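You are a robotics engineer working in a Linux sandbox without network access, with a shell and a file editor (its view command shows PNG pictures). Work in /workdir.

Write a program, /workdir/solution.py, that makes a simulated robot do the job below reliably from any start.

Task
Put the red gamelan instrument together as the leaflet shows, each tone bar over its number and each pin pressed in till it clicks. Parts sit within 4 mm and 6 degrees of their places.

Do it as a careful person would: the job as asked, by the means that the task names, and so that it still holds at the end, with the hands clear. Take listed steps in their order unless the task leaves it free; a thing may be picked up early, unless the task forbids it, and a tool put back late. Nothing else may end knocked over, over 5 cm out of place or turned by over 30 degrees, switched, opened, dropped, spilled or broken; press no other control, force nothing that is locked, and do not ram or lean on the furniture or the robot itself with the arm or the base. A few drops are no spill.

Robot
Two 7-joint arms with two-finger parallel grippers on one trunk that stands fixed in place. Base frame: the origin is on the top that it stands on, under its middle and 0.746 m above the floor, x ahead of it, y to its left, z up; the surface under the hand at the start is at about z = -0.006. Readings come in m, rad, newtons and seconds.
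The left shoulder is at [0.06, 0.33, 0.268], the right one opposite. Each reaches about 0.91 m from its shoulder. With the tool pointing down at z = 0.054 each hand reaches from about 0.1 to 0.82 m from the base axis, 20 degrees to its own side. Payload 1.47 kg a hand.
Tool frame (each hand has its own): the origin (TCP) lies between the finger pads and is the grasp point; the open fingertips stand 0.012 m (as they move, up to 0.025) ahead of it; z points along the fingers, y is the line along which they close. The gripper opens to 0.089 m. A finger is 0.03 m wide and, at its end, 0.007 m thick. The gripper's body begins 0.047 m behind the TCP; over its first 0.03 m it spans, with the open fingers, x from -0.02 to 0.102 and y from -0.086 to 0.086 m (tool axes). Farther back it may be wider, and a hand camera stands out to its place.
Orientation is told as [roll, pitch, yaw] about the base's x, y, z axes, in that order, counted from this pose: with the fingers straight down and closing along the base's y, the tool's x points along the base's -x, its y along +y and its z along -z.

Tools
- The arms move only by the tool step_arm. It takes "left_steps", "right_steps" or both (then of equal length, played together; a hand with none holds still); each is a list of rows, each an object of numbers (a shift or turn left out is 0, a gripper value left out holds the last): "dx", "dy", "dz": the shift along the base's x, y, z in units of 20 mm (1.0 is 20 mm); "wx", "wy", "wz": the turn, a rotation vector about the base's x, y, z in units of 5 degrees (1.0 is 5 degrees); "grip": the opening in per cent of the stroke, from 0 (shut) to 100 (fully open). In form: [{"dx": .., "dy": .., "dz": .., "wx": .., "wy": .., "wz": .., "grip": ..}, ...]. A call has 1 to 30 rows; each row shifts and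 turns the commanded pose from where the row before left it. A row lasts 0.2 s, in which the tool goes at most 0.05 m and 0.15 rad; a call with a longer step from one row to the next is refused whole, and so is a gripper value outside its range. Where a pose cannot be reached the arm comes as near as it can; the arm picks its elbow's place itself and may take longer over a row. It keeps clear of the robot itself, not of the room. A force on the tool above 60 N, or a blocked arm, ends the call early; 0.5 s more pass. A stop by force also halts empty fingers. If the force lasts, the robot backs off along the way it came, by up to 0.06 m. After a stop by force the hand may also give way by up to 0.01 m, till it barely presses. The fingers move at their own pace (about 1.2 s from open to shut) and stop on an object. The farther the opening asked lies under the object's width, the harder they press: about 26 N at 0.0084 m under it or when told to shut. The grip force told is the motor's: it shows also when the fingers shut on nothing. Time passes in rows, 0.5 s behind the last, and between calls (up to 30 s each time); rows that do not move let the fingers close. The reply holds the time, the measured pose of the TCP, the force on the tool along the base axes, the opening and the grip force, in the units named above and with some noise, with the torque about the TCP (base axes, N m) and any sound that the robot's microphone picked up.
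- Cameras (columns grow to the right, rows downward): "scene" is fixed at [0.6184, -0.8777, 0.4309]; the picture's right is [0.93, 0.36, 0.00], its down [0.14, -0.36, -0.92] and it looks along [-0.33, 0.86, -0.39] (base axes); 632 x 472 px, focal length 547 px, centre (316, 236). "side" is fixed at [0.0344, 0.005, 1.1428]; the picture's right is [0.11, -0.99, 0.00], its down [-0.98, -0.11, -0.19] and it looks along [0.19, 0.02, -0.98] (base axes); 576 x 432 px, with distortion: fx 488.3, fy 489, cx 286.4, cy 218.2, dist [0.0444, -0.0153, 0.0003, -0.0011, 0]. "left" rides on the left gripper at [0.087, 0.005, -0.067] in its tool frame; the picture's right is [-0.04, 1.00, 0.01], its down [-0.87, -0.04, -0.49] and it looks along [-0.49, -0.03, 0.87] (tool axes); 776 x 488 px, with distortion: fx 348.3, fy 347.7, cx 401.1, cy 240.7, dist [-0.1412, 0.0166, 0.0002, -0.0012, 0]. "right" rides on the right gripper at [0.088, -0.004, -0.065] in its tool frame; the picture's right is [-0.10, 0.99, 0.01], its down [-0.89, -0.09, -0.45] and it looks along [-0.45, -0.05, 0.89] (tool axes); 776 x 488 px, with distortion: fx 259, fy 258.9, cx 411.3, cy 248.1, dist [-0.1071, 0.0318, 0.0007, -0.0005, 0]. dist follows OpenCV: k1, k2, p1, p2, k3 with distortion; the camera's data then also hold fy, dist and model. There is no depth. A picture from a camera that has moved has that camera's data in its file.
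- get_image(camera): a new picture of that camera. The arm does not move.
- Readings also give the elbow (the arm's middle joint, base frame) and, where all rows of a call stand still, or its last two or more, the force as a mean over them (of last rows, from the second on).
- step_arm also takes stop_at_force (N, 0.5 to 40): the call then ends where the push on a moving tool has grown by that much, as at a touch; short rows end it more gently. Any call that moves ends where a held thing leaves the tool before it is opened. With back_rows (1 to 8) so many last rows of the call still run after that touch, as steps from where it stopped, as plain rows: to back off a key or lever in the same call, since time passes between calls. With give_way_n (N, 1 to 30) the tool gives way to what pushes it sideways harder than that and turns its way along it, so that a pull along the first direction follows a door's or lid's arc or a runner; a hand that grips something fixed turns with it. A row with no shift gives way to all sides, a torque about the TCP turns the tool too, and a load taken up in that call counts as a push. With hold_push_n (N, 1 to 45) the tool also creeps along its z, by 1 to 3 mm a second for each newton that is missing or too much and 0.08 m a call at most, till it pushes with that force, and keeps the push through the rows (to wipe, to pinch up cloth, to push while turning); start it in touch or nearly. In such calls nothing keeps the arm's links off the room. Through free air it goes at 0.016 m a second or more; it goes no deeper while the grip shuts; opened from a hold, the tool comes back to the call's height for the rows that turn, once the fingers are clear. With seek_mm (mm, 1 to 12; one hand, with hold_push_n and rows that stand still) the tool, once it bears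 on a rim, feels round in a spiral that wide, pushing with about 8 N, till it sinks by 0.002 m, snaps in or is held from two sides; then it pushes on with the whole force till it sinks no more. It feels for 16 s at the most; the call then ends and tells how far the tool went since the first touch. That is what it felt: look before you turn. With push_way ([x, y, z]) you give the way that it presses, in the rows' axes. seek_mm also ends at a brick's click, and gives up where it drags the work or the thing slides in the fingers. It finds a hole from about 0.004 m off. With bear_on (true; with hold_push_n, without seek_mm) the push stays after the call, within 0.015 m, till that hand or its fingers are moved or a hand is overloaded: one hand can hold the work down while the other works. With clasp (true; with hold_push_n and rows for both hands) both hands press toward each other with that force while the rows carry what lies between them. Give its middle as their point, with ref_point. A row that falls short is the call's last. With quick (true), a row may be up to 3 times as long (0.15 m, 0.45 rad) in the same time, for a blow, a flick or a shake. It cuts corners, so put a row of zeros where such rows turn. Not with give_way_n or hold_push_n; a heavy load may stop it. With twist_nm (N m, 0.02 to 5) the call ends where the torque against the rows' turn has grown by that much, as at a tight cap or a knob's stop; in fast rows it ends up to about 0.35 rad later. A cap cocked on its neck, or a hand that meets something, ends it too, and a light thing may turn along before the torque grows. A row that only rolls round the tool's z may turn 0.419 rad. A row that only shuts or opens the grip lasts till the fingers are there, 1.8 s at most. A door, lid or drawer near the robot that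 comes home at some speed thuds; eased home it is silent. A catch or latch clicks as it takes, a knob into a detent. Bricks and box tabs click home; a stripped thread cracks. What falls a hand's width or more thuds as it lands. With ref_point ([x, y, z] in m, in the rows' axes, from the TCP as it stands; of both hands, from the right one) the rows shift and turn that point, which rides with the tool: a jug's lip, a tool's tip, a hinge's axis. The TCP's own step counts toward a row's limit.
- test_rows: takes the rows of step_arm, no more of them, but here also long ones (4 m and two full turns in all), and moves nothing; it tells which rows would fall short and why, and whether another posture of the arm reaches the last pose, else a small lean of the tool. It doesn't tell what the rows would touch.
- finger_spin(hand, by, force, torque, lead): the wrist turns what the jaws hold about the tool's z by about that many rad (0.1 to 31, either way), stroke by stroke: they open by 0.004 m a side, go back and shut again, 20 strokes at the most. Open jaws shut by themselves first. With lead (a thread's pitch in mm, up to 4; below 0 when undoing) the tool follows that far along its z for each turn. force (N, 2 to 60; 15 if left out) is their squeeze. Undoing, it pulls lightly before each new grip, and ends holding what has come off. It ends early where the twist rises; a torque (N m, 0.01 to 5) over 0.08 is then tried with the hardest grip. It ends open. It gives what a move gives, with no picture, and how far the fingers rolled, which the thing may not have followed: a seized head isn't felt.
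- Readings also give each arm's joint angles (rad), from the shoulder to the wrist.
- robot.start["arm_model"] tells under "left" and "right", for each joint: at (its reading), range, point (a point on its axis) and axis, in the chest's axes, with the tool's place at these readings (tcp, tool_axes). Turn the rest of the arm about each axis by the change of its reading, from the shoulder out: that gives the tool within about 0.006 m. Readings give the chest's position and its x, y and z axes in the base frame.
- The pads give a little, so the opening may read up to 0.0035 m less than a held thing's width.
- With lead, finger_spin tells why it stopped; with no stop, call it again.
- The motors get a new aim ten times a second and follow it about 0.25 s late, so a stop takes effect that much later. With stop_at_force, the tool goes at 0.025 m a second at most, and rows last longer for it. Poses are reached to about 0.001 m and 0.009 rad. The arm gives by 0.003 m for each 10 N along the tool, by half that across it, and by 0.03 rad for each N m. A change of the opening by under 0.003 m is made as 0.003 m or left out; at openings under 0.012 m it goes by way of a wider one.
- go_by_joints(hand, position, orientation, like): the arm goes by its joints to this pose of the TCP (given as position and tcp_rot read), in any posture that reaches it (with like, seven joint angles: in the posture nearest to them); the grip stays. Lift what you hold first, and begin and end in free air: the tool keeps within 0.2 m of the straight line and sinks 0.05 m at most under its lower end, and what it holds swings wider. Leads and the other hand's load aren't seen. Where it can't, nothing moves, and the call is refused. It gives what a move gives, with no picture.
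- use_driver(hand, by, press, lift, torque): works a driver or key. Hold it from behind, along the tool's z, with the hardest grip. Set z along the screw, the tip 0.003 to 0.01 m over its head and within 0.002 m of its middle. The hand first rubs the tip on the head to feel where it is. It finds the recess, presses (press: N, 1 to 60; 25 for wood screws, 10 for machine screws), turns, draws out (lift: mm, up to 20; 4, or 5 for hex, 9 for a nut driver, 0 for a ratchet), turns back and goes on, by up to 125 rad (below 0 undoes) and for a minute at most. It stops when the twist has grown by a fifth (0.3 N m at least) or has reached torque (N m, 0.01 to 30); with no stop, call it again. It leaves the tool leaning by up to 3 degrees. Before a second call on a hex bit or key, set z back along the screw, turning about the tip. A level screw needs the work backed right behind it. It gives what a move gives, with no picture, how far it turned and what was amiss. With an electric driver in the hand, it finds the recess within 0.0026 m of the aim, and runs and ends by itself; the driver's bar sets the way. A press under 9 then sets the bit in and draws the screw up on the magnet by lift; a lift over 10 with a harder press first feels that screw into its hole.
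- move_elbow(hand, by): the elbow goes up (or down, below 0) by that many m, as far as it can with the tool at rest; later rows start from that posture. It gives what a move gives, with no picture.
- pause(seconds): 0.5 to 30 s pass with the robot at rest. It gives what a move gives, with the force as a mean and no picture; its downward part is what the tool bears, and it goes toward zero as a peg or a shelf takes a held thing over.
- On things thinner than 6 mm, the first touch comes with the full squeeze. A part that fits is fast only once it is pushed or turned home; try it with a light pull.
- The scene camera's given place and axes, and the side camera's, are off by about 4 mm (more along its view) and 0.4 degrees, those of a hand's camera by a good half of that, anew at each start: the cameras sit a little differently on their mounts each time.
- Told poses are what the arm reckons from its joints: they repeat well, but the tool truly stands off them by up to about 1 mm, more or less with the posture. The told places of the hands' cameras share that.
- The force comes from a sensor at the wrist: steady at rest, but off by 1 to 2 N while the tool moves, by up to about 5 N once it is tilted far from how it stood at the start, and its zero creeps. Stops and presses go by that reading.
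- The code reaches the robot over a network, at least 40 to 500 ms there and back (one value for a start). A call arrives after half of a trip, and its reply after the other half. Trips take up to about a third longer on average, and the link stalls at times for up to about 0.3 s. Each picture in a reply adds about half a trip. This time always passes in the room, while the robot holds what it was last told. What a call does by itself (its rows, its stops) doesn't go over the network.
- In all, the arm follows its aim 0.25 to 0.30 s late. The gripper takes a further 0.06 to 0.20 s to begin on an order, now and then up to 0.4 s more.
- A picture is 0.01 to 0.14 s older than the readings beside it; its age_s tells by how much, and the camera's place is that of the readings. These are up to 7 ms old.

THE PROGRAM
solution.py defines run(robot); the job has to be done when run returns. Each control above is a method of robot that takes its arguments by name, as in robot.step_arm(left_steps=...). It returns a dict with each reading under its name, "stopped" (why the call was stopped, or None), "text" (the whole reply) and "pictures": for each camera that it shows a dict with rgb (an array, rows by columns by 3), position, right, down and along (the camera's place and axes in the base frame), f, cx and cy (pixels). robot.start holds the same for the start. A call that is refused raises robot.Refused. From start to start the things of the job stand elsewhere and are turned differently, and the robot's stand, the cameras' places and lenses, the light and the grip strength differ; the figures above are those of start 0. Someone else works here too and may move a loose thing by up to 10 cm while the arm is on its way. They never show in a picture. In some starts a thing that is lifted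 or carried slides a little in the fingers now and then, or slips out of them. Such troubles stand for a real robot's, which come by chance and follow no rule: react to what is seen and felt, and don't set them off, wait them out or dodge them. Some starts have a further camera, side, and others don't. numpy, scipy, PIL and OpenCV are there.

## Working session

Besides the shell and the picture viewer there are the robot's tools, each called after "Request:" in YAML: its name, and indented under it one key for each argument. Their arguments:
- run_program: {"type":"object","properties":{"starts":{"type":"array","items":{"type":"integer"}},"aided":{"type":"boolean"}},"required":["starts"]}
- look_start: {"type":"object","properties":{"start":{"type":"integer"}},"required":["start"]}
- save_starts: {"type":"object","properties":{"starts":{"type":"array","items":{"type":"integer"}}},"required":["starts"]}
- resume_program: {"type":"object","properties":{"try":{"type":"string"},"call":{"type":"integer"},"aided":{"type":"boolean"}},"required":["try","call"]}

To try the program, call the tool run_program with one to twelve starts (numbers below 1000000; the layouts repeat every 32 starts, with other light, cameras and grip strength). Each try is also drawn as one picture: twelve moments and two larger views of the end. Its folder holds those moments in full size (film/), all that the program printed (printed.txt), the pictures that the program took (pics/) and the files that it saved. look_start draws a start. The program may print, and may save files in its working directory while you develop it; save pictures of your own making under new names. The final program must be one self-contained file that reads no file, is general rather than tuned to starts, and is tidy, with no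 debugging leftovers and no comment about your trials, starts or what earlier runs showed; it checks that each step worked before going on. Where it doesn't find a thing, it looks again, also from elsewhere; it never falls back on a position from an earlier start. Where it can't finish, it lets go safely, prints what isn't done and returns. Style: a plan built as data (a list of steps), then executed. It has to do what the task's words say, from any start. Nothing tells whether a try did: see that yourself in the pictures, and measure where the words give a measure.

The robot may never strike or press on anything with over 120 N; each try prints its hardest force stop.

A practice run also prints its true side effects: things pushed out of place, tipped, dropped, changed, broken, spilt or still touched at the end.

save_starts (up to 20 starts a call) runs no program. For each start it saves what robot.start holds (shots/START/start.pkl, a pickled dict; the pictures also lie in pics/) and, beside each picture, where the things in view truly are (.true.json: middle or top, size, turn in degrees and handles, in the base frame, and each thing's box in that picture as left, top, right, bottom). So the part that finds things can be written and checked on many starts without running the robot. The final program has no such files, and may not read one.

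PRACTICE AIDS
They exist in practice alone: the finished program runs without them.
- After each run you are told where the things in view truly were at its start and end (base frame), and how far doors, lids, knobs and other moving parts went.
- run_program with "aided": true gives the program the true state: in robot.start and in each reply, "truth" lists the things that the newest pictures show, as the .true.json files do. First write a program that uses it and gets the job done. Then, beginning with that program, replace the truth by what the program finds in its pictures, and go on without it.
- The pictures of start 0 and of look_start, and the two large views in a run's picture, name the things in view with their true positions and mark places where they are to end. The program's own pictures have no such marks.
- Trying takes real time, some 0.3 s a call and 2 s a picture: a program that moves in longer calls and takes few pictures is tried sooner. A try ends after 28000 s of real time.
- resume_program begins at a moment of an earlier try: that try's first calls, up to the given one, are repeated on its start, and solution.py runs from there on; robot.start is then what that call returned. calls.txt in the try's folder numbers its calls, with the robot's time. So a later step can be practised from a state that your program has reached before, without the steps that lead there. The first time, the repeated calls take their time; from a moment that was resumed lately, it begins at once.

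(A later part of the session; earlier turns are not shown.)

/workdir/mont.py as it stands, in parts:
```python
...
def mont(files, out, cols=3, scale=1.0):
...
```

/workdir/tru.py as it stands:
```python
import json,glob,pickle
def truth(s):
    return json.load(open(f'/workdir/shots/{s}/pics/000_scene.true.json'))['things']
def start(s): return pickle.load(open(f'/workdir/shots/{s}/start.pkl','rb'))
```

View /workdir/v/a.png

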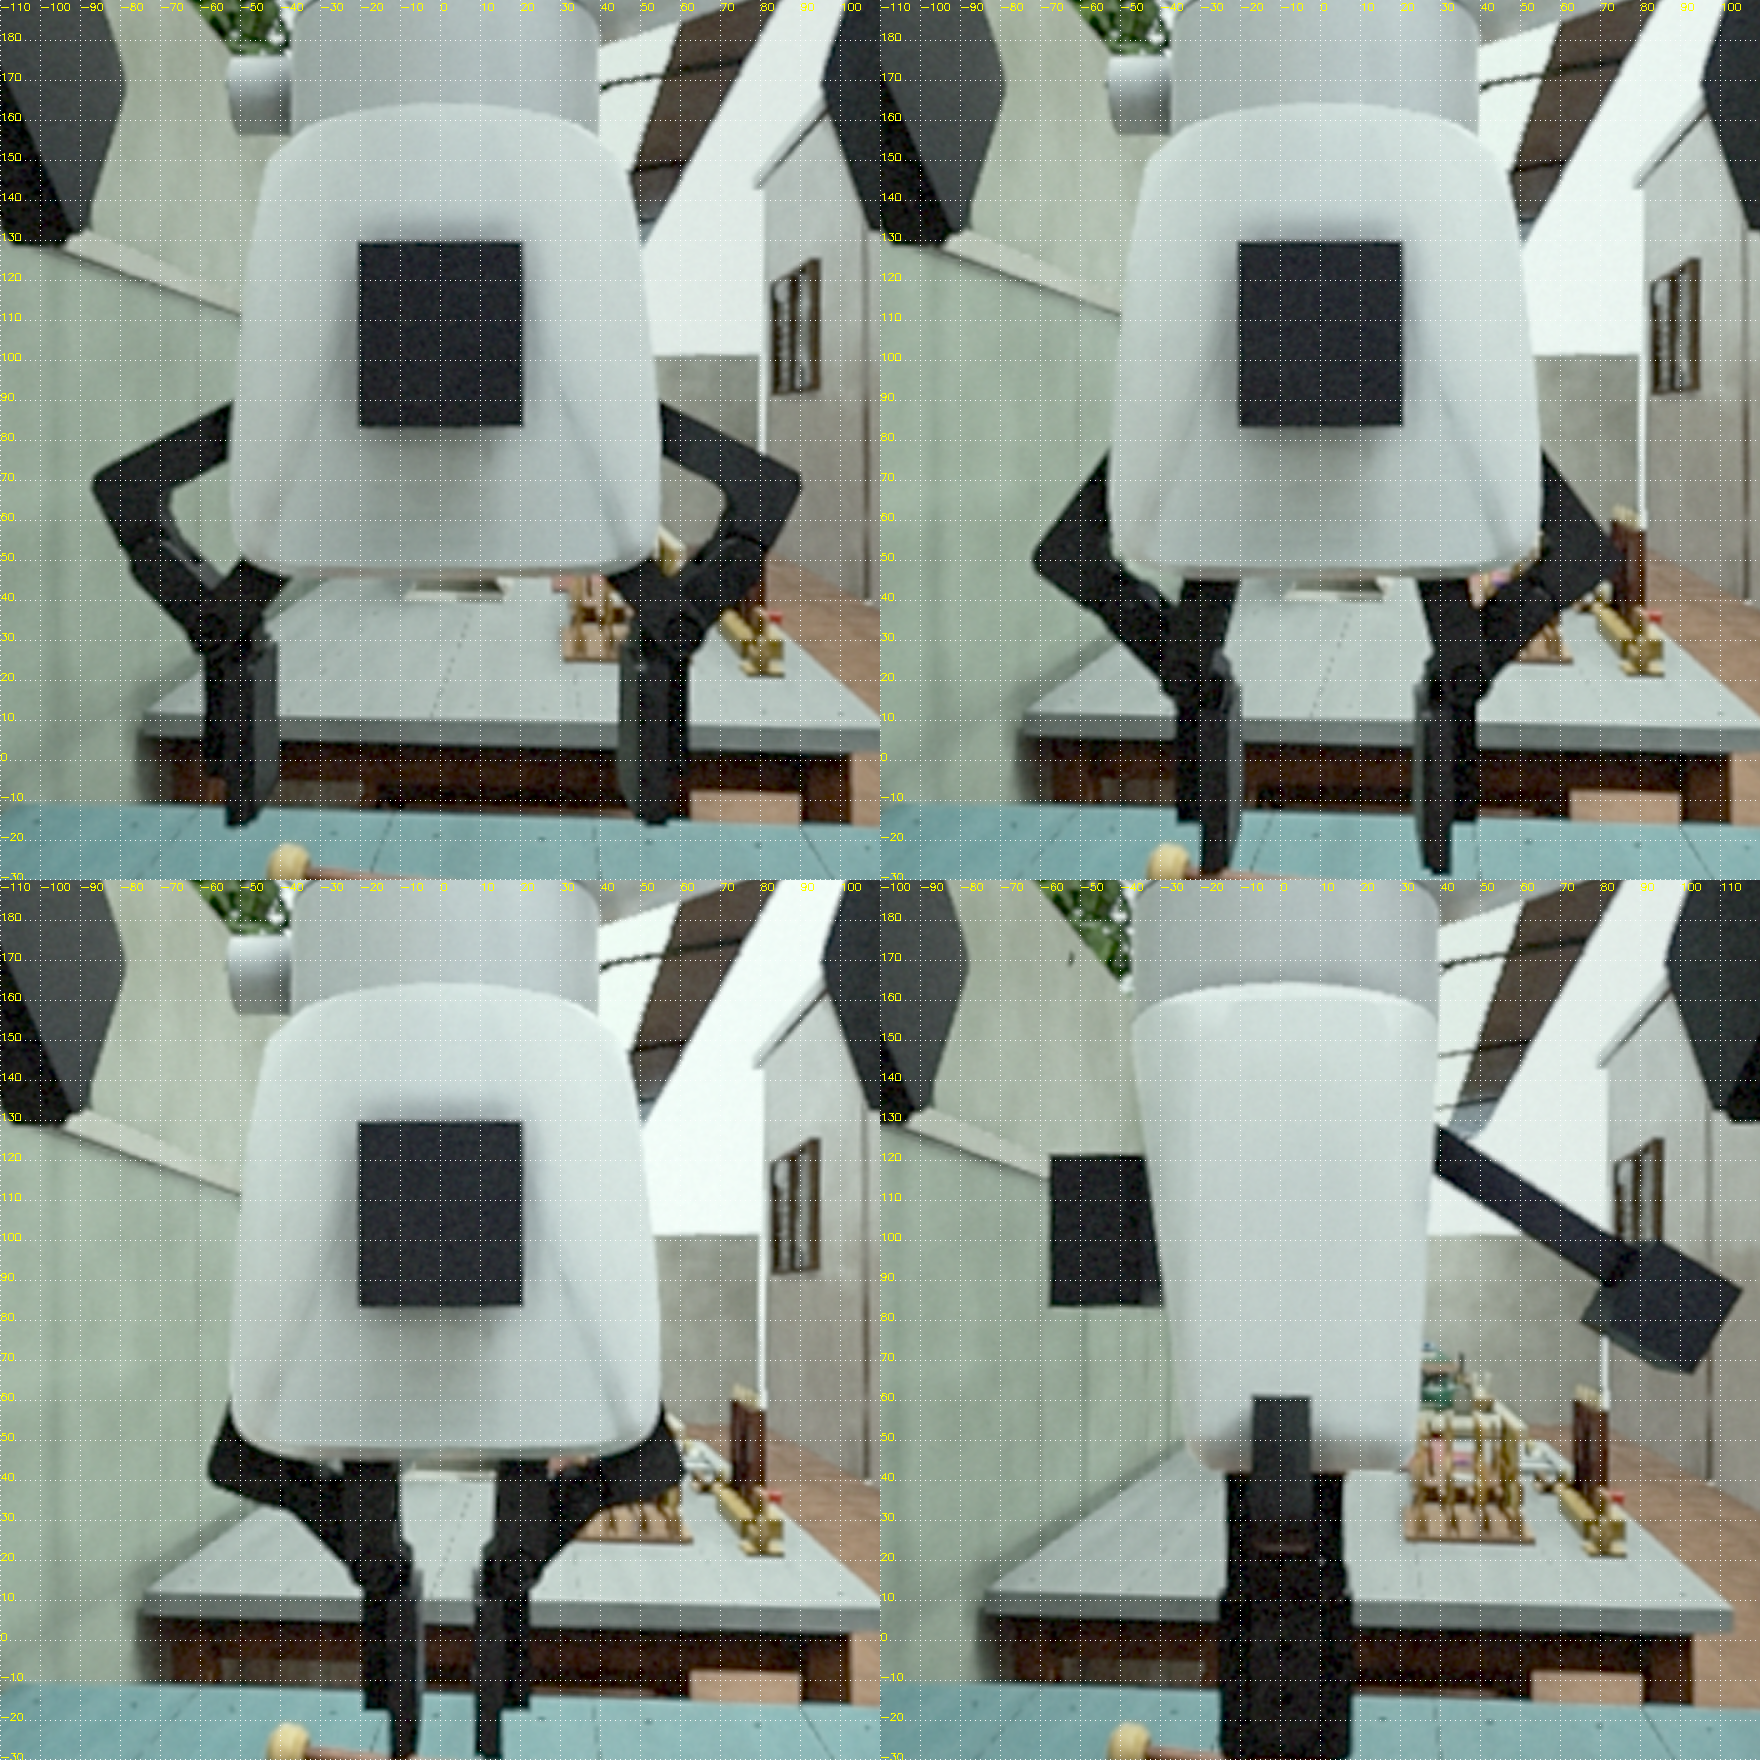

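View /workdir/v/b.png

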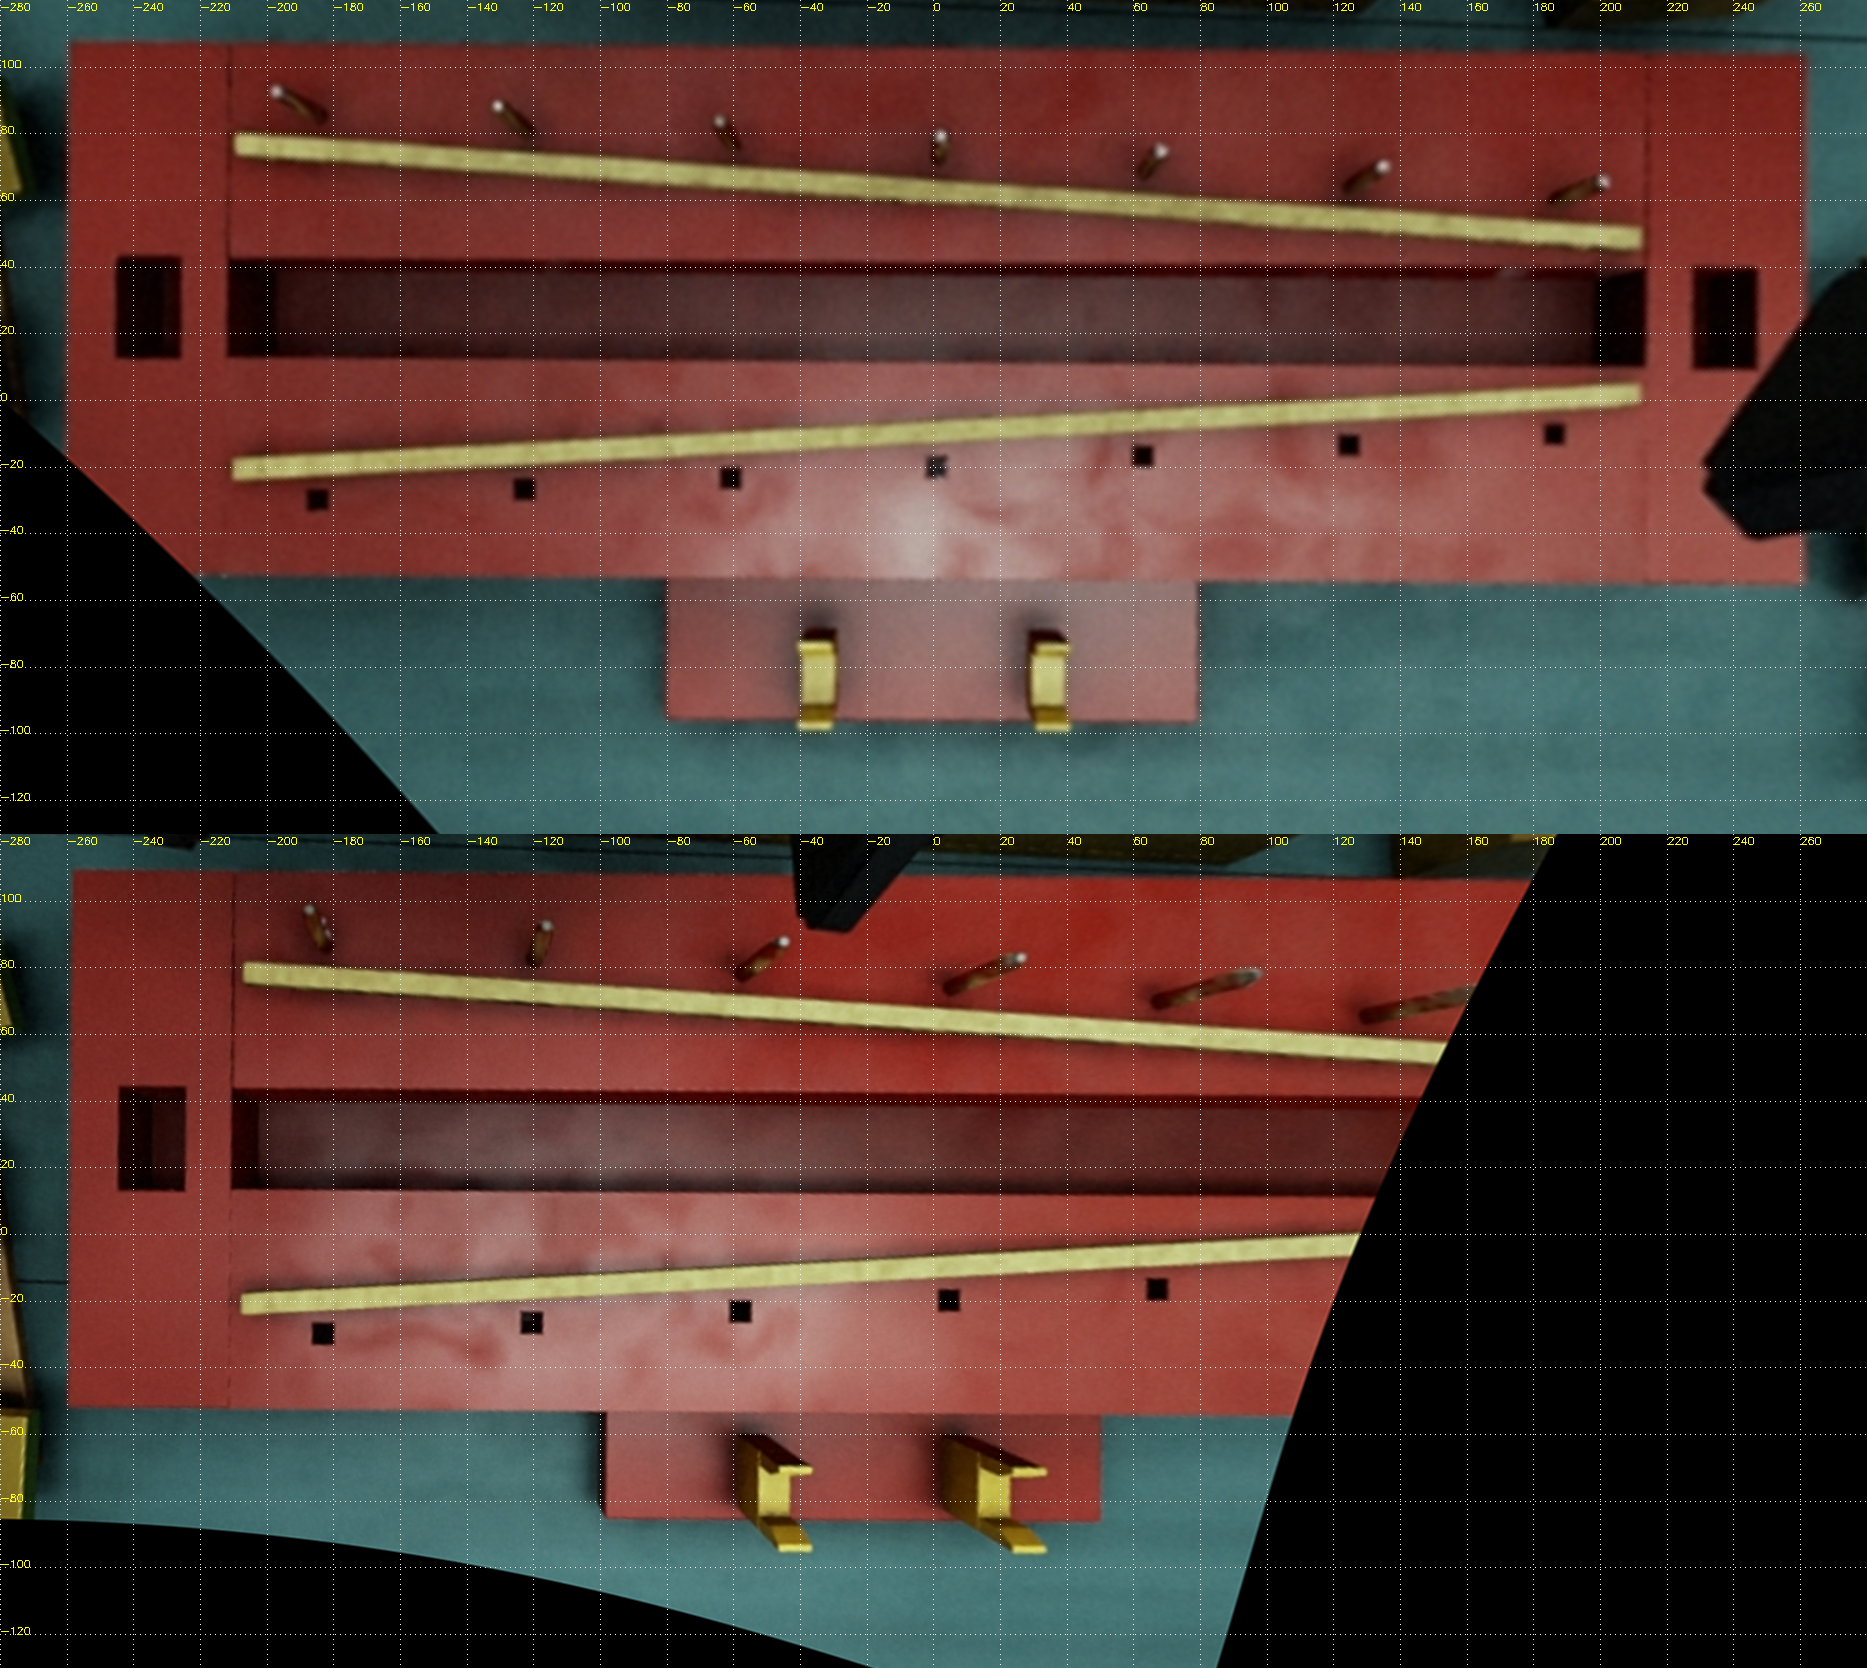

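```bash
cd /workdir; mkdir -p src
cat > src/00_geometry.py <<'E'
import itertools

import cv2
import numpy as np
from scipy import ndimage
from scipy.spatial import ConvexHull
from scipy.spatial.transform import Rotation

MM = 0.001
HANDS = ("left", "right")
OTHER = {"left": "right", "right": "left"}
EX, EY, EZ = np.eye(3)


class Setback(Exception):
    """A step did not work out; it may be tried again."""


# --------------------------------------------------------------------------
# Geometry. Poses are 4 x 4 matrices; all helpers take stacks of them, too.
# --------------------------------------------------------------------------

def norm(v):
    return np.linalg.norm(v, axis=-1)


def unit(v):
    v = np.asarray(v, float)
    return v / np.maximum(norm(v), 1e-12)[..., None]


def pose(rot=np.eye(3), at=(0, 0, 0)):
    rot, at = np.asarray(rot), np.asarray(at)
    out = np.zeros(np.broadcast_shapes(rot.shape[:-2], at.shape[:-1]) + (4, 4))
    out[..., :3, :3], out[..., :3, 3], out[..., 3, 3] = rot, at, 1
    return out


def inv(frames):
    return np.linalg.inv(frames)


def carry(frames, points):
    """Points given in the frames, told in the frames' parent."""
    return np.asarray(points) @ np.swapaxes(frames[..., :3, :3], -1, -2) + (
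        frames[..., None, :3, 3] if np.ndim(points) > 1 else frames[..., :3, 3])


def shifted(frames, by):
    return pose(at=by) @ frames


def turn(axis, angle):
    """Rotation matrices about unit axes."""
    k = np.cross(np.eye(3), np.asarray(axis, float)[..., None, :])
    angle = np.asarray(angle, float)[..., None, None]
    return np.eye(3) + np.sin(angle) * k + (1 - np.cos(angle)) * k @ k


def axes(z, x):
    """Rotation matrices with the given z axis and an x axis as near as can be to x."""
    z = unit(z)
    y = unit(np.cross(z, x))
    return np.stack(np.broadcast_arrays(np.cross(y, z), y, z), -1)


def nudge(twist):
    """The pose that shifts by twist[:3] and turns by the rotation vector twist[3:6]."""
    return pose(turn(unit(twist[..., 3:6]), norm(twist[..., 3:6])), twist[..., :3])


def heading(angle):
    return np.stack([np.cos(angle), np.sin(angle), np.zeros_like(angle)], -1)


def angle_between(a, b):
    trace = np.sum(a[..., :3, :3] * b[..., :3, :3], axis=(-1, -2))
    return np.arccos(np.clip((trace - 1) / 2, -1, 1))


def combos(*values):
    """All combinations of the values, as one array for each argument."""
    return [g.ravel() for g in np.meshgrid(*values, indexing="ij")]


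def around(count):
    return np.arange(count) * 2 * np.pi / count


def box(xs, ys, zs):
    return np.stack(combos(xs, ys, zs), 1).astype(float)


class Solid:
    """A convex body, given by points."""

    def __init__(self, points):
        hull = ConvexHull(points)
        self.corners = np.asarray(points)[hull.vertices]
        planes = np.unique(hull.equations.round(6), axis=0)
        self.normals, self.offsets = planes[:, :3], planes[:, 3]

    def distance(self, points):
        """A lower bound of the distance; below 0 inside."""
        return (points @ self.normals.T + self.offsets).max(-1)

    def hides(self, eye, points):
        at_eye = self.normals @ eye + self.offsets
        slope = points @ self.normals.T + self.offsets - at_eye
        cross = -at_eye / np.where(np.abs(slope) < 1e-9, 1e-9, slope)
        enter = np.where(slope < 0, cross, 0).max(-1)
        leave = np.where(slope >= 0, cross, 1).min(-1)
        return np.maximum(enter, 0) < np.minimum(leave, 1)


E
cat > src/10_arm.py <<'E'
# --------------------------------------------------------------------------
# The robot's body
# --------------------------------------------------------------------------

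TOOL_DOWN = np.diag([-1.0, 1.0, -1.0])
STROKE = 0.089
FINGER_HALF = 0.0155
MAST = np.array([[0.02, 0, 0.03, 0.055], [0.035, 0, 0.105, 0.05], [-0.04, 0, 0.105, 0.055]]
                + [[0.01 - 0.28 * h, 0, 0.13 + h, 0.035] for h in np.arange(0, 0.9, 0.05)])


def tip_reach(opening):
    """How far the fingertips stand ahead of the TCP; the fingers swing on 55 mm links."""
    return np.sqrt(0.055 ** 2 - (opening / 2 - 0.009) ** 2) - 0.0299


def hand_balls(opening):
    """Balls (x, y, z, radius) that cover the hand, in the tool frame."""
    half = opening / 2
    pairs = [(0, half + 0.005, tip_reach(opening) - 0.012, 0.019), (0, half + 0.018, -0.022, 0.023),
             (0, 0.042 + 0.66 * half, -0.052, 0.02), (0.005, 0.025, -0.075, 0.037), (0, 0.015, -0.125, 0.042)]
    single = [(0, 0, -0.18, 0.05), (-0.042, 0, -0.103, 0.027), (0.094, 0, -0.083, 0.025), (0.06, 0, -0.11, 0.018)]
    return np.array([(x, side * y, z, r) for x, y, z, r in pairs for side in (1, -1)] + single)


def place_balls(frames, balls):
    centres = carry(frames, balls[:, :3])
    return np.concatenate([centres, np.broadcast_to(balls[:, 3:], centres.shape[:-1] + (1,))], -1)


def ball_gap(a, b):
    """The least gap between two sets of balls."""
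    a, b = a[..., :, None, :], b[..., None, :, :]
    return (norm(a[..., :3] - b[..., :3]) - a[..., 3] - b[..., 3]).min((-1, -2))


class Arm:
    """Kinematics and bulk of one arm. Postures come in stacks of shape (n, 7)."""

    def __init__(self, name, start):
        model, chest = start["arm_model"][name], np.array(start["chest position"])
        self.at, self.range = np.array(model["at"]), np.array(model["range"])
        self.points, self.axes = np.array(model["point"]) + chest, unit(model["axis"])
        tool_axes = np.array(model["tool_axes"])
        self.tool = pose(axes(tool_axes[2], tool_axes[0]), np.array(model["tcp"]) + chest)
        self.sense = np.sign(self.axes[0, 2])
        self.shoulder = self.points[0]
        self.column = np.array([[*self.shoulder[:2], z, 0.056] for z in np.arange(0, 0.29, 0.04)])

    def chain(self, q):
        """The tool's pose, and each joint's point and axis."""
        link, points, joint_axes = np.tile(np.eye(4), (len(q), 1, 1)), [], []
        for point, axis, angle in zip(self.points, self.axes, (q - self.at).T):
            points.append(carry(link, point))
            joint_axes.append(link[:, :3, :3] @ axis)
            rot = turn(axis, angle)
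            link = link @ pose(rot, point - rot @ point)
        return link @ self.tool, np.stack(points, 1), np.stack(joint_axes, 1)

    def solve(self, goals, seed=None):
        """Elbow-up postures for the tool poses, and which of them are good."""
        if seed is None:
            wrist = carry(goals, -0.25 * EZ) - self.shoulder
            q = np.tile([0, -0.1, 0, 2.0, 0, 1.1, 0], (len(goals), 1)).astype(float)
            q[:, 0] = self.sense * np.arctan2(wrist[:, 1], wrist[:, 0])
        else:
            q = np.array(np.broadcast_to(seed, (len(goals), 7)))
        moving, todo = [0, 1, 3, 4, 5], np.arange(len(q))
        for _ in range(30):
            tool, points, joint_axes = self.chain(q[todo])
            tcp, z = tool[:, None, :3, 3], tool[:, None, :3, 2]
            error = np.concatenate([goals[todo, :3, 3] - tcp[:, 0], 0.3 * (goals[todo, :3, 2] - z[:, 0])], 1)
            jac = np.concatenate([np.cross(joint_axes, tcp - points), 0.3 * np.cross(joint_axes, z)], 2)[:, moving]
            step = np.linalg.solve(jac @ jac.transpose(0, 2, 1) + 1e-4 * np.eye(5), jac @ error[..., None])[..., 0]
            q[np.ix_(todo, moving)] += step / np.maximum(1, np.abs(step).max(1, keepdims=True) / 0.35)
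            q[:, :6] = np.clip(q[:, :6], self.range[:6, 0] + 0.12, self.range[:6, 1] - 0.12)
            todo = todo[norm(error) > 2e-4]
            if not len(todo):
                break
        tool, _, joint_axes = self.chain(q)
        have, want = tool[:, :3, 0], goals[:, :3, 0]
        q[:, 6] += np.arctan2(np.sum(np.cross(have, want) * joint_axes[:, 6], 1), np.sum(have * want, 1))
        if seed is None:
            q[:, 6] = (q[:, 6] + np.pi) % (2 * np.pi) - np.pi
        good = (np.abs(q[:, 6]) < self.range[6, 1] - 0.12) & (q[:, 3] > 0.75)
        good &= (np.abs(q[:, 5]) > 0.2) | (np.abs(q[:, 4]) < 0.2)
        good[todo] = False
        return q, good

    def link_balls(self, q):
        """Balls that cover the links; the first five are the upper arm's."""
        _, p, a = self.chain(q)
        upper, fore = p[:, 2] - p[:, 1], self.sense * a[:, 4]
        balls = [(p[:, 1] + 0.06 * a[:, 1], 0.06), (p[:, 1] + 0.2 * upper + 0.065 * a[:, 1], 0.055),
                 (p[:, 1] + 0.4 * upper + 0.03 * a[:, 1], 0.075), (p[:, 1] + 0.62 * upper, 0.055),
                 (p[:, 1] + 0.82 * upper - 0.015 * a[:, 3], 0.055), (p[:, 3], 0.06), (p[:, 3] - 0.06 * a[:, 3], 0.055),
                 (p[:, 4] - 0.26 * fore - 0.04 * a[:, 3], 0.065), (p[:, 4] - 0.18 * fore, 0.05),
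                 (p[:, 4] - 0.1 * fore - 0.02 * a[:, 5], 0.06), (p[:, 4], 0.055), (p[:, 4] - 0.045 * a[:, 5], 0.05),
                 (p[:, 6] - 0.09 * self.sense * a[:, 6], 0.055)]
        return np.stack([np.c_[centre, np.full(len(q), radius)] for centre, radius in balls], 1)


E
cat > exp/e3.py <<'E'
import pickle,time
class X:
    def __init__(s,robot):
        s.robot=robot; s.r=robot.start; s.arms={h:Arm(h,s.r) for h in HANDS}; s.log=[]; s.out=open('out.txt','w')
        s.mount={}
        for h in HANDS:
            c=s.r['pictures'][h]; s.mount[h]=inv(s.tool(h))@pose(axes(c['along'],c['right']),c['position'])
        s.ty=s.r['truth'][0]['centre'][1]; s.tx=s.r['truth'][0]['centre'][0]
    def tool(s,h): return pose(Rotation.from_euler('xyz',s.r[h+'_tcp_rot']).as_matrix()@TOOL_DOWN,s.r[h+'_position'])
    def q(s,h): return np.array(s.r[h+'_joint angles'])
    def balls(s,h,q):
        a=s.arms[h]; return a.link_balls(q),place_balls(a.chain(q)[0],hand_balls(0.089))
    def gap(s,h,q):
        L,H=s.balls(h,q); A=np.concatenate([L,H],1); o=OTHER[h]
        oL,oH=s.balls(o,s.q(o)[None]); 
        g=[ball_gap(A,np.concatenate([oL[0],oH[0],s.arms[o].column,MAST])),ball_gap(H,s.arms[h].column),ball_gap(H,L[:,:5]),(A[...,2]-A[...,3]).min(1)-0.12,
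           s.ty+0.72-(A[...,1]+A[...,3]).max(1), (np.maximum(s.tx+0.3-A[...,0],np.minimum(A[...,2]-0.28,s.tx+0.44-A[...,0]))-A[...,3]).min(1)]
        return np.min(g,0)
    def go(s,h,q):
        T=s.arms[h].chain(q[None])[0][0]
        try: s.r=s.robot.go_by_joints(hand=h,position=T[:3,3].tolist(),orientation=Rotation.from_matrix(T[:3,:3]@TOOL_DOWN).as_euler('xyz').tolist(),like=q.tolist())
        except s.robot.Refused as e: print('REFUSED',h,q.round(2),e); return False
        print(h,s.r['time'],q.round(2),(s.q(h)-q).round(2),s.r['stopped'],file=s.out); return True
    def best(s,h,T,extra=0):
        q,ok=s.arms[h].solve(T); ok&=s.gap(h,q)>0.01
        cost=np.abs(q-s.q(h)).max(1)+extra+1e3*~ok
        for i in np.argsort(cost)[:40]:
            if ok[i] and s.gap(h,np.linspace(s.q(h),q[i],20)[2:]).min()>0: return s.go(h,q[i])
        print('none',h); return False
    def park(s,h):
        return s.best(h,pose(axes(-EZ,heading(around(24))),[0.26,0.3 if h=='left' else -0.3,0.56]))
    def look(s,h,target,eye,tag):
        dx,dy,roll=combos([0,-.05,.05,.1],[0,-.06,.06,-.12,.12],around(12)); off=np.stack([dx,dy,0*dx],1); e=eye+off
        cam=pose(axes(target-e,heading(roll))@turn(EX,-0.15),e)
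        if s.best(h,cam@inv(s.mount[h]),30*norm(off)): s.pic(h,tag)
    def pic(s,c,tag=''):
        r=s.robot.get_image(camera=c); p=r['pictures'][c]
        p.update(cam=c,tag=tag,state={k:v for k,v in s.r.items() if k not in('pictures','text','arm_model')},truth=r.get('truth')); s.log.append(p)
def run(robot):
    t0=time.time(); x=X(robot); c=np.array([x.tx+0.025,x.ty,0])
    x.park('right')
    for h,sg in (('left',1),('right',-1)):
        x.look(h,np.array([0.31,0.08*sg,0]),np.array([0.31,0.12*sg,0.5]),'over')
        p=np.array([c[0],np.clip(0.05*sg,c[1]-0.12,c[1]+0.12),0.2])
        q,ok=x.arms[h].solve(pose(TOOL_DOWN,p)[None]); q=q[0]
        for a in np.array([1.9,0,-1.9])*(1 if x.q(h)[6]>0 else -1):
            q[6]=a
            if x.go(h,q): x.pic(h,'cal')
        for dx,dy in ((-0.17,0.14),(-0.15,0.42),(0.17,0.42),(0.13,0.14)):
            t=c+[dx,dy*sg,0]; x.look(h,t,t+[0,0,0.38],'survey')
        if h=='left': x.park(h)
    pickle.dump(x.log,open('log.pkl','wb')); x.out.close(); print('real',time.time()-t0,t0%1000)
E
cat src/00* src/10* exp/e3.py > solution.py
```

```text
(no output)
```

Request:
run_program:
  starts: [9,15,19,26]
  aided: true

```text
start 9: the program ran to its end; ended at 53 s after 34 calls; force stops 0; side effects: none; picture: runs/006_start9/film.png
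truly, at the start (base frame, m): saron trough middle [0.324, -0.058, 0.033], turned -94.0 degrees; tone bar middle [0.327, 0.293, 0.017], turned 167.0 degrees; tone bar middle [0.283, -0.446, 0.017], turned -24.0 degrees; tone bar middle [0.376, -0.46, 0.017], turned -24.0 degrees; tone bar middle [0.39, 0.301, 0.017], turned 164.0 degrees; tone bar middle [0.231, -0.418, 0.017], turned 160.0 degrees; tone bar middle [0.208, 0.339, 0.017], turned 168.0 degrees; tone bar middle [0.274, 0.314, 0.017], turned 169.0 degrees; end scroll middle [0.503, 0.157, 0.049], turned -75.0 degrees; end scroll middle [0.166, -0.243, 0.013], turned 74.0 degrees; wooden mallet middle [0.532, -0.471, 0.006], turned 96.0 degrees; bar pin middle [0.447, -0.142, 0.0], turned -18.0 degrees; bar pin middle [0.537, -0.246, 0.0], turned -109.0 degrees; bar pin middle [0.542, -0.339, 0.0], turned 16.0 degrees; bar pin middle [0.537, -0.133, 0.0], turned 68.0 degrees; bar pin middle [0.523, -0.21, 0.0], turned 84.0 degrees
truly, at the end (base frame, m): saron trough middle [0.324, -0.058, 0.033], turned -94.0 degrees; tone bar middle [0.327, 0.293, 0.017], turned 167.0 degrees; tone bar middle [0.283, -0.446, 0.017], turned -24.0 degrees; tone bar middle [0.376, -0.46, 0.017], turned -24.0 degrees; tone bar middle [0.39, 0.301, 0.017], turned 164.0 degrees; tone bar middle [0.231, -0.418, 0.017], turned 160.0 degrees; tone bar middle [0.208, 0.339, 0.017], turned 168.0 degrees; tone bar middle [0.274, 0.314, 0.017], turned 169.0 degrees; end scroll middle [0.503, 0.157, 0.049], turned -75.0 degrees; end scroll middle [0.166, -0.243, 0.013], turned 74.0 degrees; wooden mallet middle [0.532, -0.471, 0.006], turned 96.0 degrees; bar pin middle [0.447, -0.142, 0.0], turned -18.0 degrees; bar pin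 middle [0.537, -0.246, 0.0], turned -109.0 degrees; bar pin middle [0.542, -0.339, 0.0], turned 16.0 degrees; bar pin middle [0.537, -0.133, 0.0], turned 68.0 degrees; bar pin middle [0.523, -0.21, 0.0], turned 84.0 degrees
real 48.82645273208618 717.9354069232941

start 15: the program ran to its end; ended at 55 s after 34 calls; force stops 0; side effects: none; picture: runs/006_start15/film.png
truly, at the start (base frame, m): saron trough middle [0.288, 0.119, 0.034], turned -89.0 degrees; tone bar middle [0.305, 0.517, 0.019], turned 154.0 degrees; tone bar middle [0.424, -0.205, 0.02], turned -167.0 degrees; tone bar middle [0.384, 0.51, 0.019], turned -19.0 degrees; tone bar middle [0.358, -0.206, 0.02], turned -167.0 degrees; tone bar middle [0.159, 0.552, 0.019], turned 158.0 degrees; tone bar middle [0.23, 0.555, 0.019], turned 149.0 degrees; tone bar middle [0.308, -0.239, 0.02], turned -165.0 degrees; end scroll middle [0.494, 0.36, 0.013], turned -83.0 degrees; end scroll middle [0.612, -0.178, 0.015], turned 57.0 degrees; wooden mallet middle [0.509, -0.189, 0.024], turned -85.0 degrees; bar pin middle [0.446, 0.587, 0.003], turned 2.0 degrees; bar pin middle [0.514, 0.233, 0.003], turned -47.0 degrees; bar pin middle [0.464, 0.493, 0.003], turned 33.0 degrees; bar pin middle [0.541, 0.029, 0.003], turned -69.0 degrees; bar pin middle [0.356, 0.408, 0.003], turned -161.0 degrees
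truly, at the end (base frame, m): saron trough middle [0.288, 0.119, 0.034], turned -89.0 degrees; tone bar middle [0.305, 0.517, 0.019], turned 154.0 degrees; tone bar middle [0.424, -0.205, 0.02], turned -167.0 degrees; tone bar middle [0.384, 0.51, 0.019], turned -19.0 degrees; tone bar middle [0.358, -0.206, 0.02], turned -167.0 degrees; tone bar middle [0.159, 0.552, 0.019], turned 158.0 degrees; tone bar middle [0.23, 0.555, 0.019], turned 149.0 degrees; tone bar middle [0.308, -0.239, 0.02], turned -165.0 degrees; end scroll middle [0.494, 0.36, 0.013], turned -83.0 degrees; end scroll middle [0.612, -0.178, 0.015], turned 57.0 degrees; wooden mallet middle [0.509, -0.189, 0.024], turned -85.0 degrees; bar pin middle [0.446, 0.587, 0.003], turned 2.0 degrees; bar pin middle [0.514, 0.233, 0.003], turned -47.0 degrees; bar pin middle [0.464, 0.493, 0.003], turned 33.0 degrees; bar pin middle [0.541, 0.029, 0.003], turned -69.0 degrees; bar pin middle [0.356, 0.408, 0.003], turned -161.0 degrees
real 49.25013875961304 719.3884453773499

start 19: the program ran to its end; ended at 50 s after 34 calls; force stops 0; side effects: none; picture: runs/006_start19/film.png
truly, at the start (base frame, m): saron trough middle [0.241, -0.234, 0.027], turned -92.0 degrees; tone bar middle [0.057, -0.588, 0.014], turned -36.0 degrees; tone bar middle [0.155, 0.213, 0.015], turned 171.0 degrees; tone bar middle [0.204, -0.628, 0.014], turned 172.0 degrees; tone bar middle [0.219, 0.179, 0.015], turned -16.0 degrees; tone bar middle [0.129, -0.621, 0.014], turned -16.0 degrees; tone bar middle [0.308, 0.155, 0.015], turned 172.0 degrees; tone bar middle [-0.017, -0.58, 0.014], turned 141.0 degrees; end scroll middle [0.533, 0.05, 0.009], turned -24.0 degrees; end scroll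 middle [0.396, -0.436, 0.041], turned 110.0 degrees; wooden mallet middle [0.465, -0.632, 0.003], turned -85.0 degrees; bar pin middle [0.369, -0.125, -0.002], turned -37.0 degrees; bar pin middle [0.444, 0.193, -0.002], turned 39.0 degrees; bar pin middle [0.448, -0.185, -0.002], turned 87.0 degrees; bar pin middle [0.078, -0.184, -0.002], turned -158.0 degrees; bar pin middle [0.316, -0.509, -0.002], turned -33.0 degrees
truly, at the end (base frame, m): saron trough middle [0.241, -0.234, 0.027], turned -92.0 degrees; tone bar middle [0.057, -0.588, 0.014], turned -36.0 degrees; tone bar middle [0.155, 0.213, 0.015], turned 171.0 degrees; tone bar middle [0.204, -0.628, 0.014], turned 172.0 degrees; tone bar middle [0.219, 0.179, 0.015], turned -16.0 degrees; tone bar middle [0.129, -0.621, 0.014], turned -16.0 degrees; tone bar middle [0.308, 0.155, 0.015], turned 172.0 degrees; tone bar middle [-0.017, -0.58, 0.014], turned 141.0 degrees; end scroll middle [0.533, 0.05, 0.009], turned -24.0 degrees; end scroll middle [0.396, -0.436, 0.041], turned 110.0 degrees; wooden mallet middle [0.465, -0.632, 0.003], turned -85.0 degrees; bar pin middle [0.369, -0.125, -0.002], turned -37.0 degrees; bar pin middle [0.444, 0.193, -0.002], turned 39.0 degrees; bar pin middle [0.448, -0.185, -0.002], turned 87.0 degrees; bar pin middle [0.078, -0.184, -0.002], turned -158.0 degrees; bar pin middle [0.316, -0.509, -0.002], turned -33.0 degrees
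real 47.61806106567383 714.3591966629028

start 26: the program ran to its end; ended at 42 s after 34 calls; force stops 0; side effects: none; picture: runs/006_start26/film.png
truly, at the start (base frame, m): saron trough middle [0.304, 0.175, 0.032], turned -93.0 degrees; tone bar middle [0.319, -0.156, 0.019], turned 22.0 degrees; tone bar middle [0.301, 0.545, 0.018], turned 155.0 degrees; tone bar middle [0.378, -0.157, 0.019], turned -155.0 degrees; tone bar middle [0.367, 0.529, 0.018], turned 170.0 degrees; tone bar middle [0.157, 0.6, 0.018], turned -37.0 degrees; tone bar middle [0.226, 0.59, 0.018], turned 129.0 degrees; tone bar middle [0.251, -0.17, 0.019], turned -171.0 degrees; end scroll middle [0.595, 0.413, 0.018], turned 37.0 degrees; end scroll middle [0.6, -0.096, 0.014], turned 172.0 degrees; wooden mallet middle [0.356, -0.297, 0.007], turned 9.0 degrees; bar pin middle [0.463, 0.309, 0.002], turned -141.0 degrees; bar pin middle [0.528, 0.505, 0.002], turned -1.0 degrees; bar pin middle [0.556, 0.171, 0.002], turned 137.0 degrees; bar pin middle [0.612, 0.465, 0.002], turned 34.0 degrees; bar pin middle [0.438, 0.112, 0.002], turned 121.0 degrees
truly, at the end (base frame, m): saron trough middle [0.304, 0.175, 0.032], turned -93.0 degrees; tone bar middle [0.319, -0.156, 0.019], turned 22.0 degrees; tone bar middle [0.301, 0.545, 0.018], turned 155.0 degrees; tone bar middle [0.378, -0.157, 0.019], turned -155.0 degrees; tone bar middle [0.367, 0.529, 0.018], turned 170.0 degrees; tone bar middle [0.157, 0.6, 0.018], turned -37.0 degrees; tone bar middle [0.226, 0.59, 0.018], turned 129.0 degrees; tone bar middle [0.251, -0.17, 0.019], turned -171.0 degrees; end scroll middle [0.595, 0.413, 0.018], turned 37.0 degrees; end scroll middle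 [0.6, -0.096, 0.014], turned 172.0 degrees; wooden mallet middle [0.356, -0.297, 0.007], turned 9.0 degrees; bar pin middle [0.463, 0.309, 0.002], turned -141.0 degrees; bar pin middle [0.528, 0.505, 0.002], turned -1.0 degrees; bar pin middle [0.556, 0.171, 0.002], turned 137.0 degrees; bar pin middle [0.612, 0.465, 0.002], turned 34.0 degrees; bar pin middle [0.438, 0.112, 0.002], turned 121.0 degrees
real 40.83988046646118 718.4782192707062
```

```bash
cd /workdir; df -h . | tail -1; du -sh runs/*; cat runs/*start19/out.txt
```

```text
/dev/vda        252G  1.8G   80G   3% /
15M	runs/003_start0
1.8M	runs/004_start19
42M	runs/005_start10
33M	runs/006_start15
33M	runs/006_start19
32M	runs/006_start26
34M	runs/006_start9
right 2.4 [ 0.15 -0.55  0.    1.5  -0.    2.19  2.51] [ 0.03 -0.   -0.01  0.   -0.01 -0.    0.01] None
left 4.0 [ 0.47 -0.03  0.    1.57  0.28  1.92 -2.74] [ 0.03 -0.01 -0.03  0.01 -0.   -0.01 -0.  ] None
left 6.5 [ 1.14  0.09  0.    2.01  0.    1.04 -1.9 ] [-0.03  0.    0.03 -0.   -0.01 -0.    0.  ] None
left 10.0 [ 1.14  0.09  0.    2.01  0.    1.04 -0.  ] [ 0.   -0.    0.    0.   -0.   -0.01 -0.  ] None
left 13.5 [1.14 0.09 0.   2.01 0.   1.04 1.9 ] [ 0.03  0.   -0.03 -0.   -0.    0.    0.  ] None
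left 15.5 [ 1.64  0.05  0.    1.79 -0.2   1.54  2.07] [-0.23 -0.    0.23  0.01 -0.01 -0.01  0.01] None
left 17.8 [ 1.45 -0.3   0.    2.2  -0.05  1.8   2.93] [-0.08 -0.    0.07  0.    0.01 -0.   -0.02] None
left 20.8 [ 0.68 -0.02  0.    1.9  -0.3   1.54  2.2 ] [ 0.06  0.   -0.06  0.   -0.    0.    0.  ] None
left 22.7 [ 1.17  0.18  0.    1.7  -0.41  1.35  1.7 ] [-0.04  0.    0.05 -0.   -0.01  0.01  0.01] None
left 26.0 [ 0.15 -0.55  0.    1.5   0.    2.19  0.93] [ 0.  0.  0.  0. -0. -0.  0.] None
right 28.4 [ 0.78  0.03  0.    1.47 -0.06  1.98  2.88] [-0.09 -0.01  0.09  0.   -0.   -0.   -0.  ] None
right 31.9 [ 0.81 -0.58  0.    2.64  0.    1.07  1.9 ] [-0.04  0.    0.04 -0.01  0.02  0.   -0.02] None
right 35.4 [ 0.81 -0.58  0.    2.64  0.    1.07  0.  ] [-0.01  0.    0.01 -0.    0.01  0.   -0.01] None
right 38.8 [ 0.81 -0.58  0.    2.64  0.    1.07 -1.9 ] [ 0. -0. -0. -0. -0. -0. -0.] None
right 41.4 [-0.27 -1.1   0.    2.61 -0.04  1.98 -2.84] [ 0.06 -0.   -0.03  0.   -0.01  0.    0.05] None
right 45.1 [-1.63 -0.07  0.    1.94  0.18  1.63 -2.67] [ 0.05 -0.   -0.05  0.    0.   -0.    0.  ] None
right 47.1 [-0.99  0.22  0.    1.63  0.36  1.49 -2.08] [ 0.    0.    0.   -0.   -0.   -0.    0.01] None
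right 50.0 [-0.42 -0.1   0.    1.98  0.23  1.59 -2.52] [-0.  0.  0. -0.  0. -0.  0.] None
```

```bash
cd /workdir; sed '/^def run(robot)/,$d' exp/e3.py > exp/x.py; cat >> exp/x.py <<'E'
def rows(d,n): return [dict(zip(['dx','dy','dz'],(d/n/0.02).tolist())) for _ in range(n)]
def show(x,h,tag):
    r=x.r; known=('position','tcp_rot','contact_force','moment','gripper_width','gripper_force','joint angles','elbow','mean force')
    ex={k:v for k,v in r.items() if k not in('text','time','truth','pictures','chest position','chest axes') and not k.endswith(known) and v is not None and 'allow' not in k}
    print(tag,h,r['time'],r[h+'_position'],'F',r[h+'_contact_force'],'w',r[h+'_gripper_width'],r[h+'_gripper_force'],ex,file=x.out)
E
cat > exp/e4.py <<'E'
def run(robot):
    x=X(robot); M=np.array([0.33,0,0.27])
    for side in (1,-1):
        zg=unit([0.15,-1,-1]); zt=unit([0.15,1,-1]); zt=unit(zt-zg*(zt@zg))
        G=pose(axes(zg,-side*zt),M-0.02*zg)
        for h,T in (('left',shifted(G,-0.06*zg)[None]),('right',pose(axes(zt,np.array([G[:3,1],-G[:3,1]])),M-zt*(0.0155+0.025+0.08)))):
            q,ok=x.arms[h].solve(T); i=np.argmin(abs(q[:,6])); print(ok,q.round(2),file=x.out); x.go(h,q[i])
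        x.r=robot.step_arm(left_steps=[{'grip':6}],right_steps=[{'grip':35}])
        x.r=robot.step_arm(left_steps=rows(0.06*zg,2)); show(x,'left','giver')
        x.pic('right'); x.pic('left')
        print(robot.test_rows(right_steps=rows(zt*0.1,20))['text'],file=x.out)
        x.r=robot.step_arm(right_steps=rows(zt*0.06,3)); show(x,'right','20mm')
        for i in range(4):
            p=x.tool('right')[:3,3]
            x.r=robot.step_arm(right_steps=rows(zt*0.0055,4),stop_at_force=3); show(x,'right','moved %.4f'%((x.tool('right')[:3,3]-p)@zt))
        x.pic('right'); x.pic('left'); x.pic('scene')
        x.r=robot.step_arm(right_steps=rows(-zt*0.12,3),left_steps=rows(-zg*0.12,3)); show(x,'right','back')
    pickle.dump(x.log,open('log.pkl','wb')); x.out.close()
E
cat src/00* src/10* exp/x.py exp/e4.py > solution.py
```

```text
(no output)
```

Request:
run_program:
  starts: [7]
  aided: true

```text
start 7: the program ran to its end; ended at 32 s after 32 calls; force stops 0; side effects: none; picture: runs/007_start7/film.png
truly, at the start (base frame, m): saron trough middle [0.272, -0.006, 0.034], turned -89.0 degrees; tone bar middle [0.194, 0.446, 0.018], turned 171.0 degrees; tone bar middle [0.349, 0.407, 0.018], turned -14.0 degrees; tone bar middle [0.319, -0.396, 0.018], turned -178.0 degrees; tone bar middle [0.257, -0.384, 0.018], turned -2.0 degrees; tone bar middle [0.44, 0.379, 0.018], turned 169.0 degrees; tone bar middle [0.267, 0.433, 0.018], turned 174.0 degrees; tone bar middle [0.176, -0.392, 0.018], turned 161.0 degrees; end scroll middle [0.567, 0.284, 0.015], turned -14.0 degrees; end scroll middle [0.549, -0.297, 0.015], turned -82.0 degrees; wooden mallet middle [0.411, -0.366, 0.024], turned -92.0 degrees; bar pin middle [0.513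, -0.125, 0.002], turned 30.0 degrees; bar pin middle [0.51, -0.015, 0.002], turned -103.0 degrees; bar pin middle [0.504, 0.057, 0.002], turned -19.0 degrees; bar pin middle [0.422, -0.049, 0.002], turned 74.0 degrees; bar pin middle [0.541, 0.018, 0.002], turned 16.0 degrees
truly, at the end (base frame, m): saron trough middle [0.272, -0.006, 0.034], turned -89.0 degrees; tone bar middle [0.194, 0.446, 0.018], turned 171.0 degrees; tone bar middle [0.349, 0.407, 0.018], turned -14.0 degrees; tone bar middle [0.319, -0.396, 0.018], turned -178.0 degrees; tone bar middle [0.257, -0.384, 0.018], turned -2.0 degrees; tone bar middle [0.44, 0.379, 0.018], turned 169.0 degrees; tone bar middle [0.267, 0.433, 0.018], turned 174.0 degrees; tone bar middle [0.176, -0.392, 0.018], turned 161.0 degrees; end scroll middle [0.567, 0.284, 0.015], turned -14.0 degrees; end scroll middle [0.549, -0.297, 0.015], turned -82.0 degrees; wooden mallet middle [0.411, -0.366, 0.024], turned -92.0 degrees; bar pin middle [0.513, -0.125, 0.002], turned 30.0 degrees; bar pin middle [0.51, -0.015, 0.002], turned -103.0 degrees; bar pin middle [0.504, 0.057, 0.002], turned -19.0 degrees; bar pin middle [0.422, -0.049, 0.002], turned 74.0 degrees; bar pin middle [0.541, 0.018, 0.002], turned 16.0 degrees
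```

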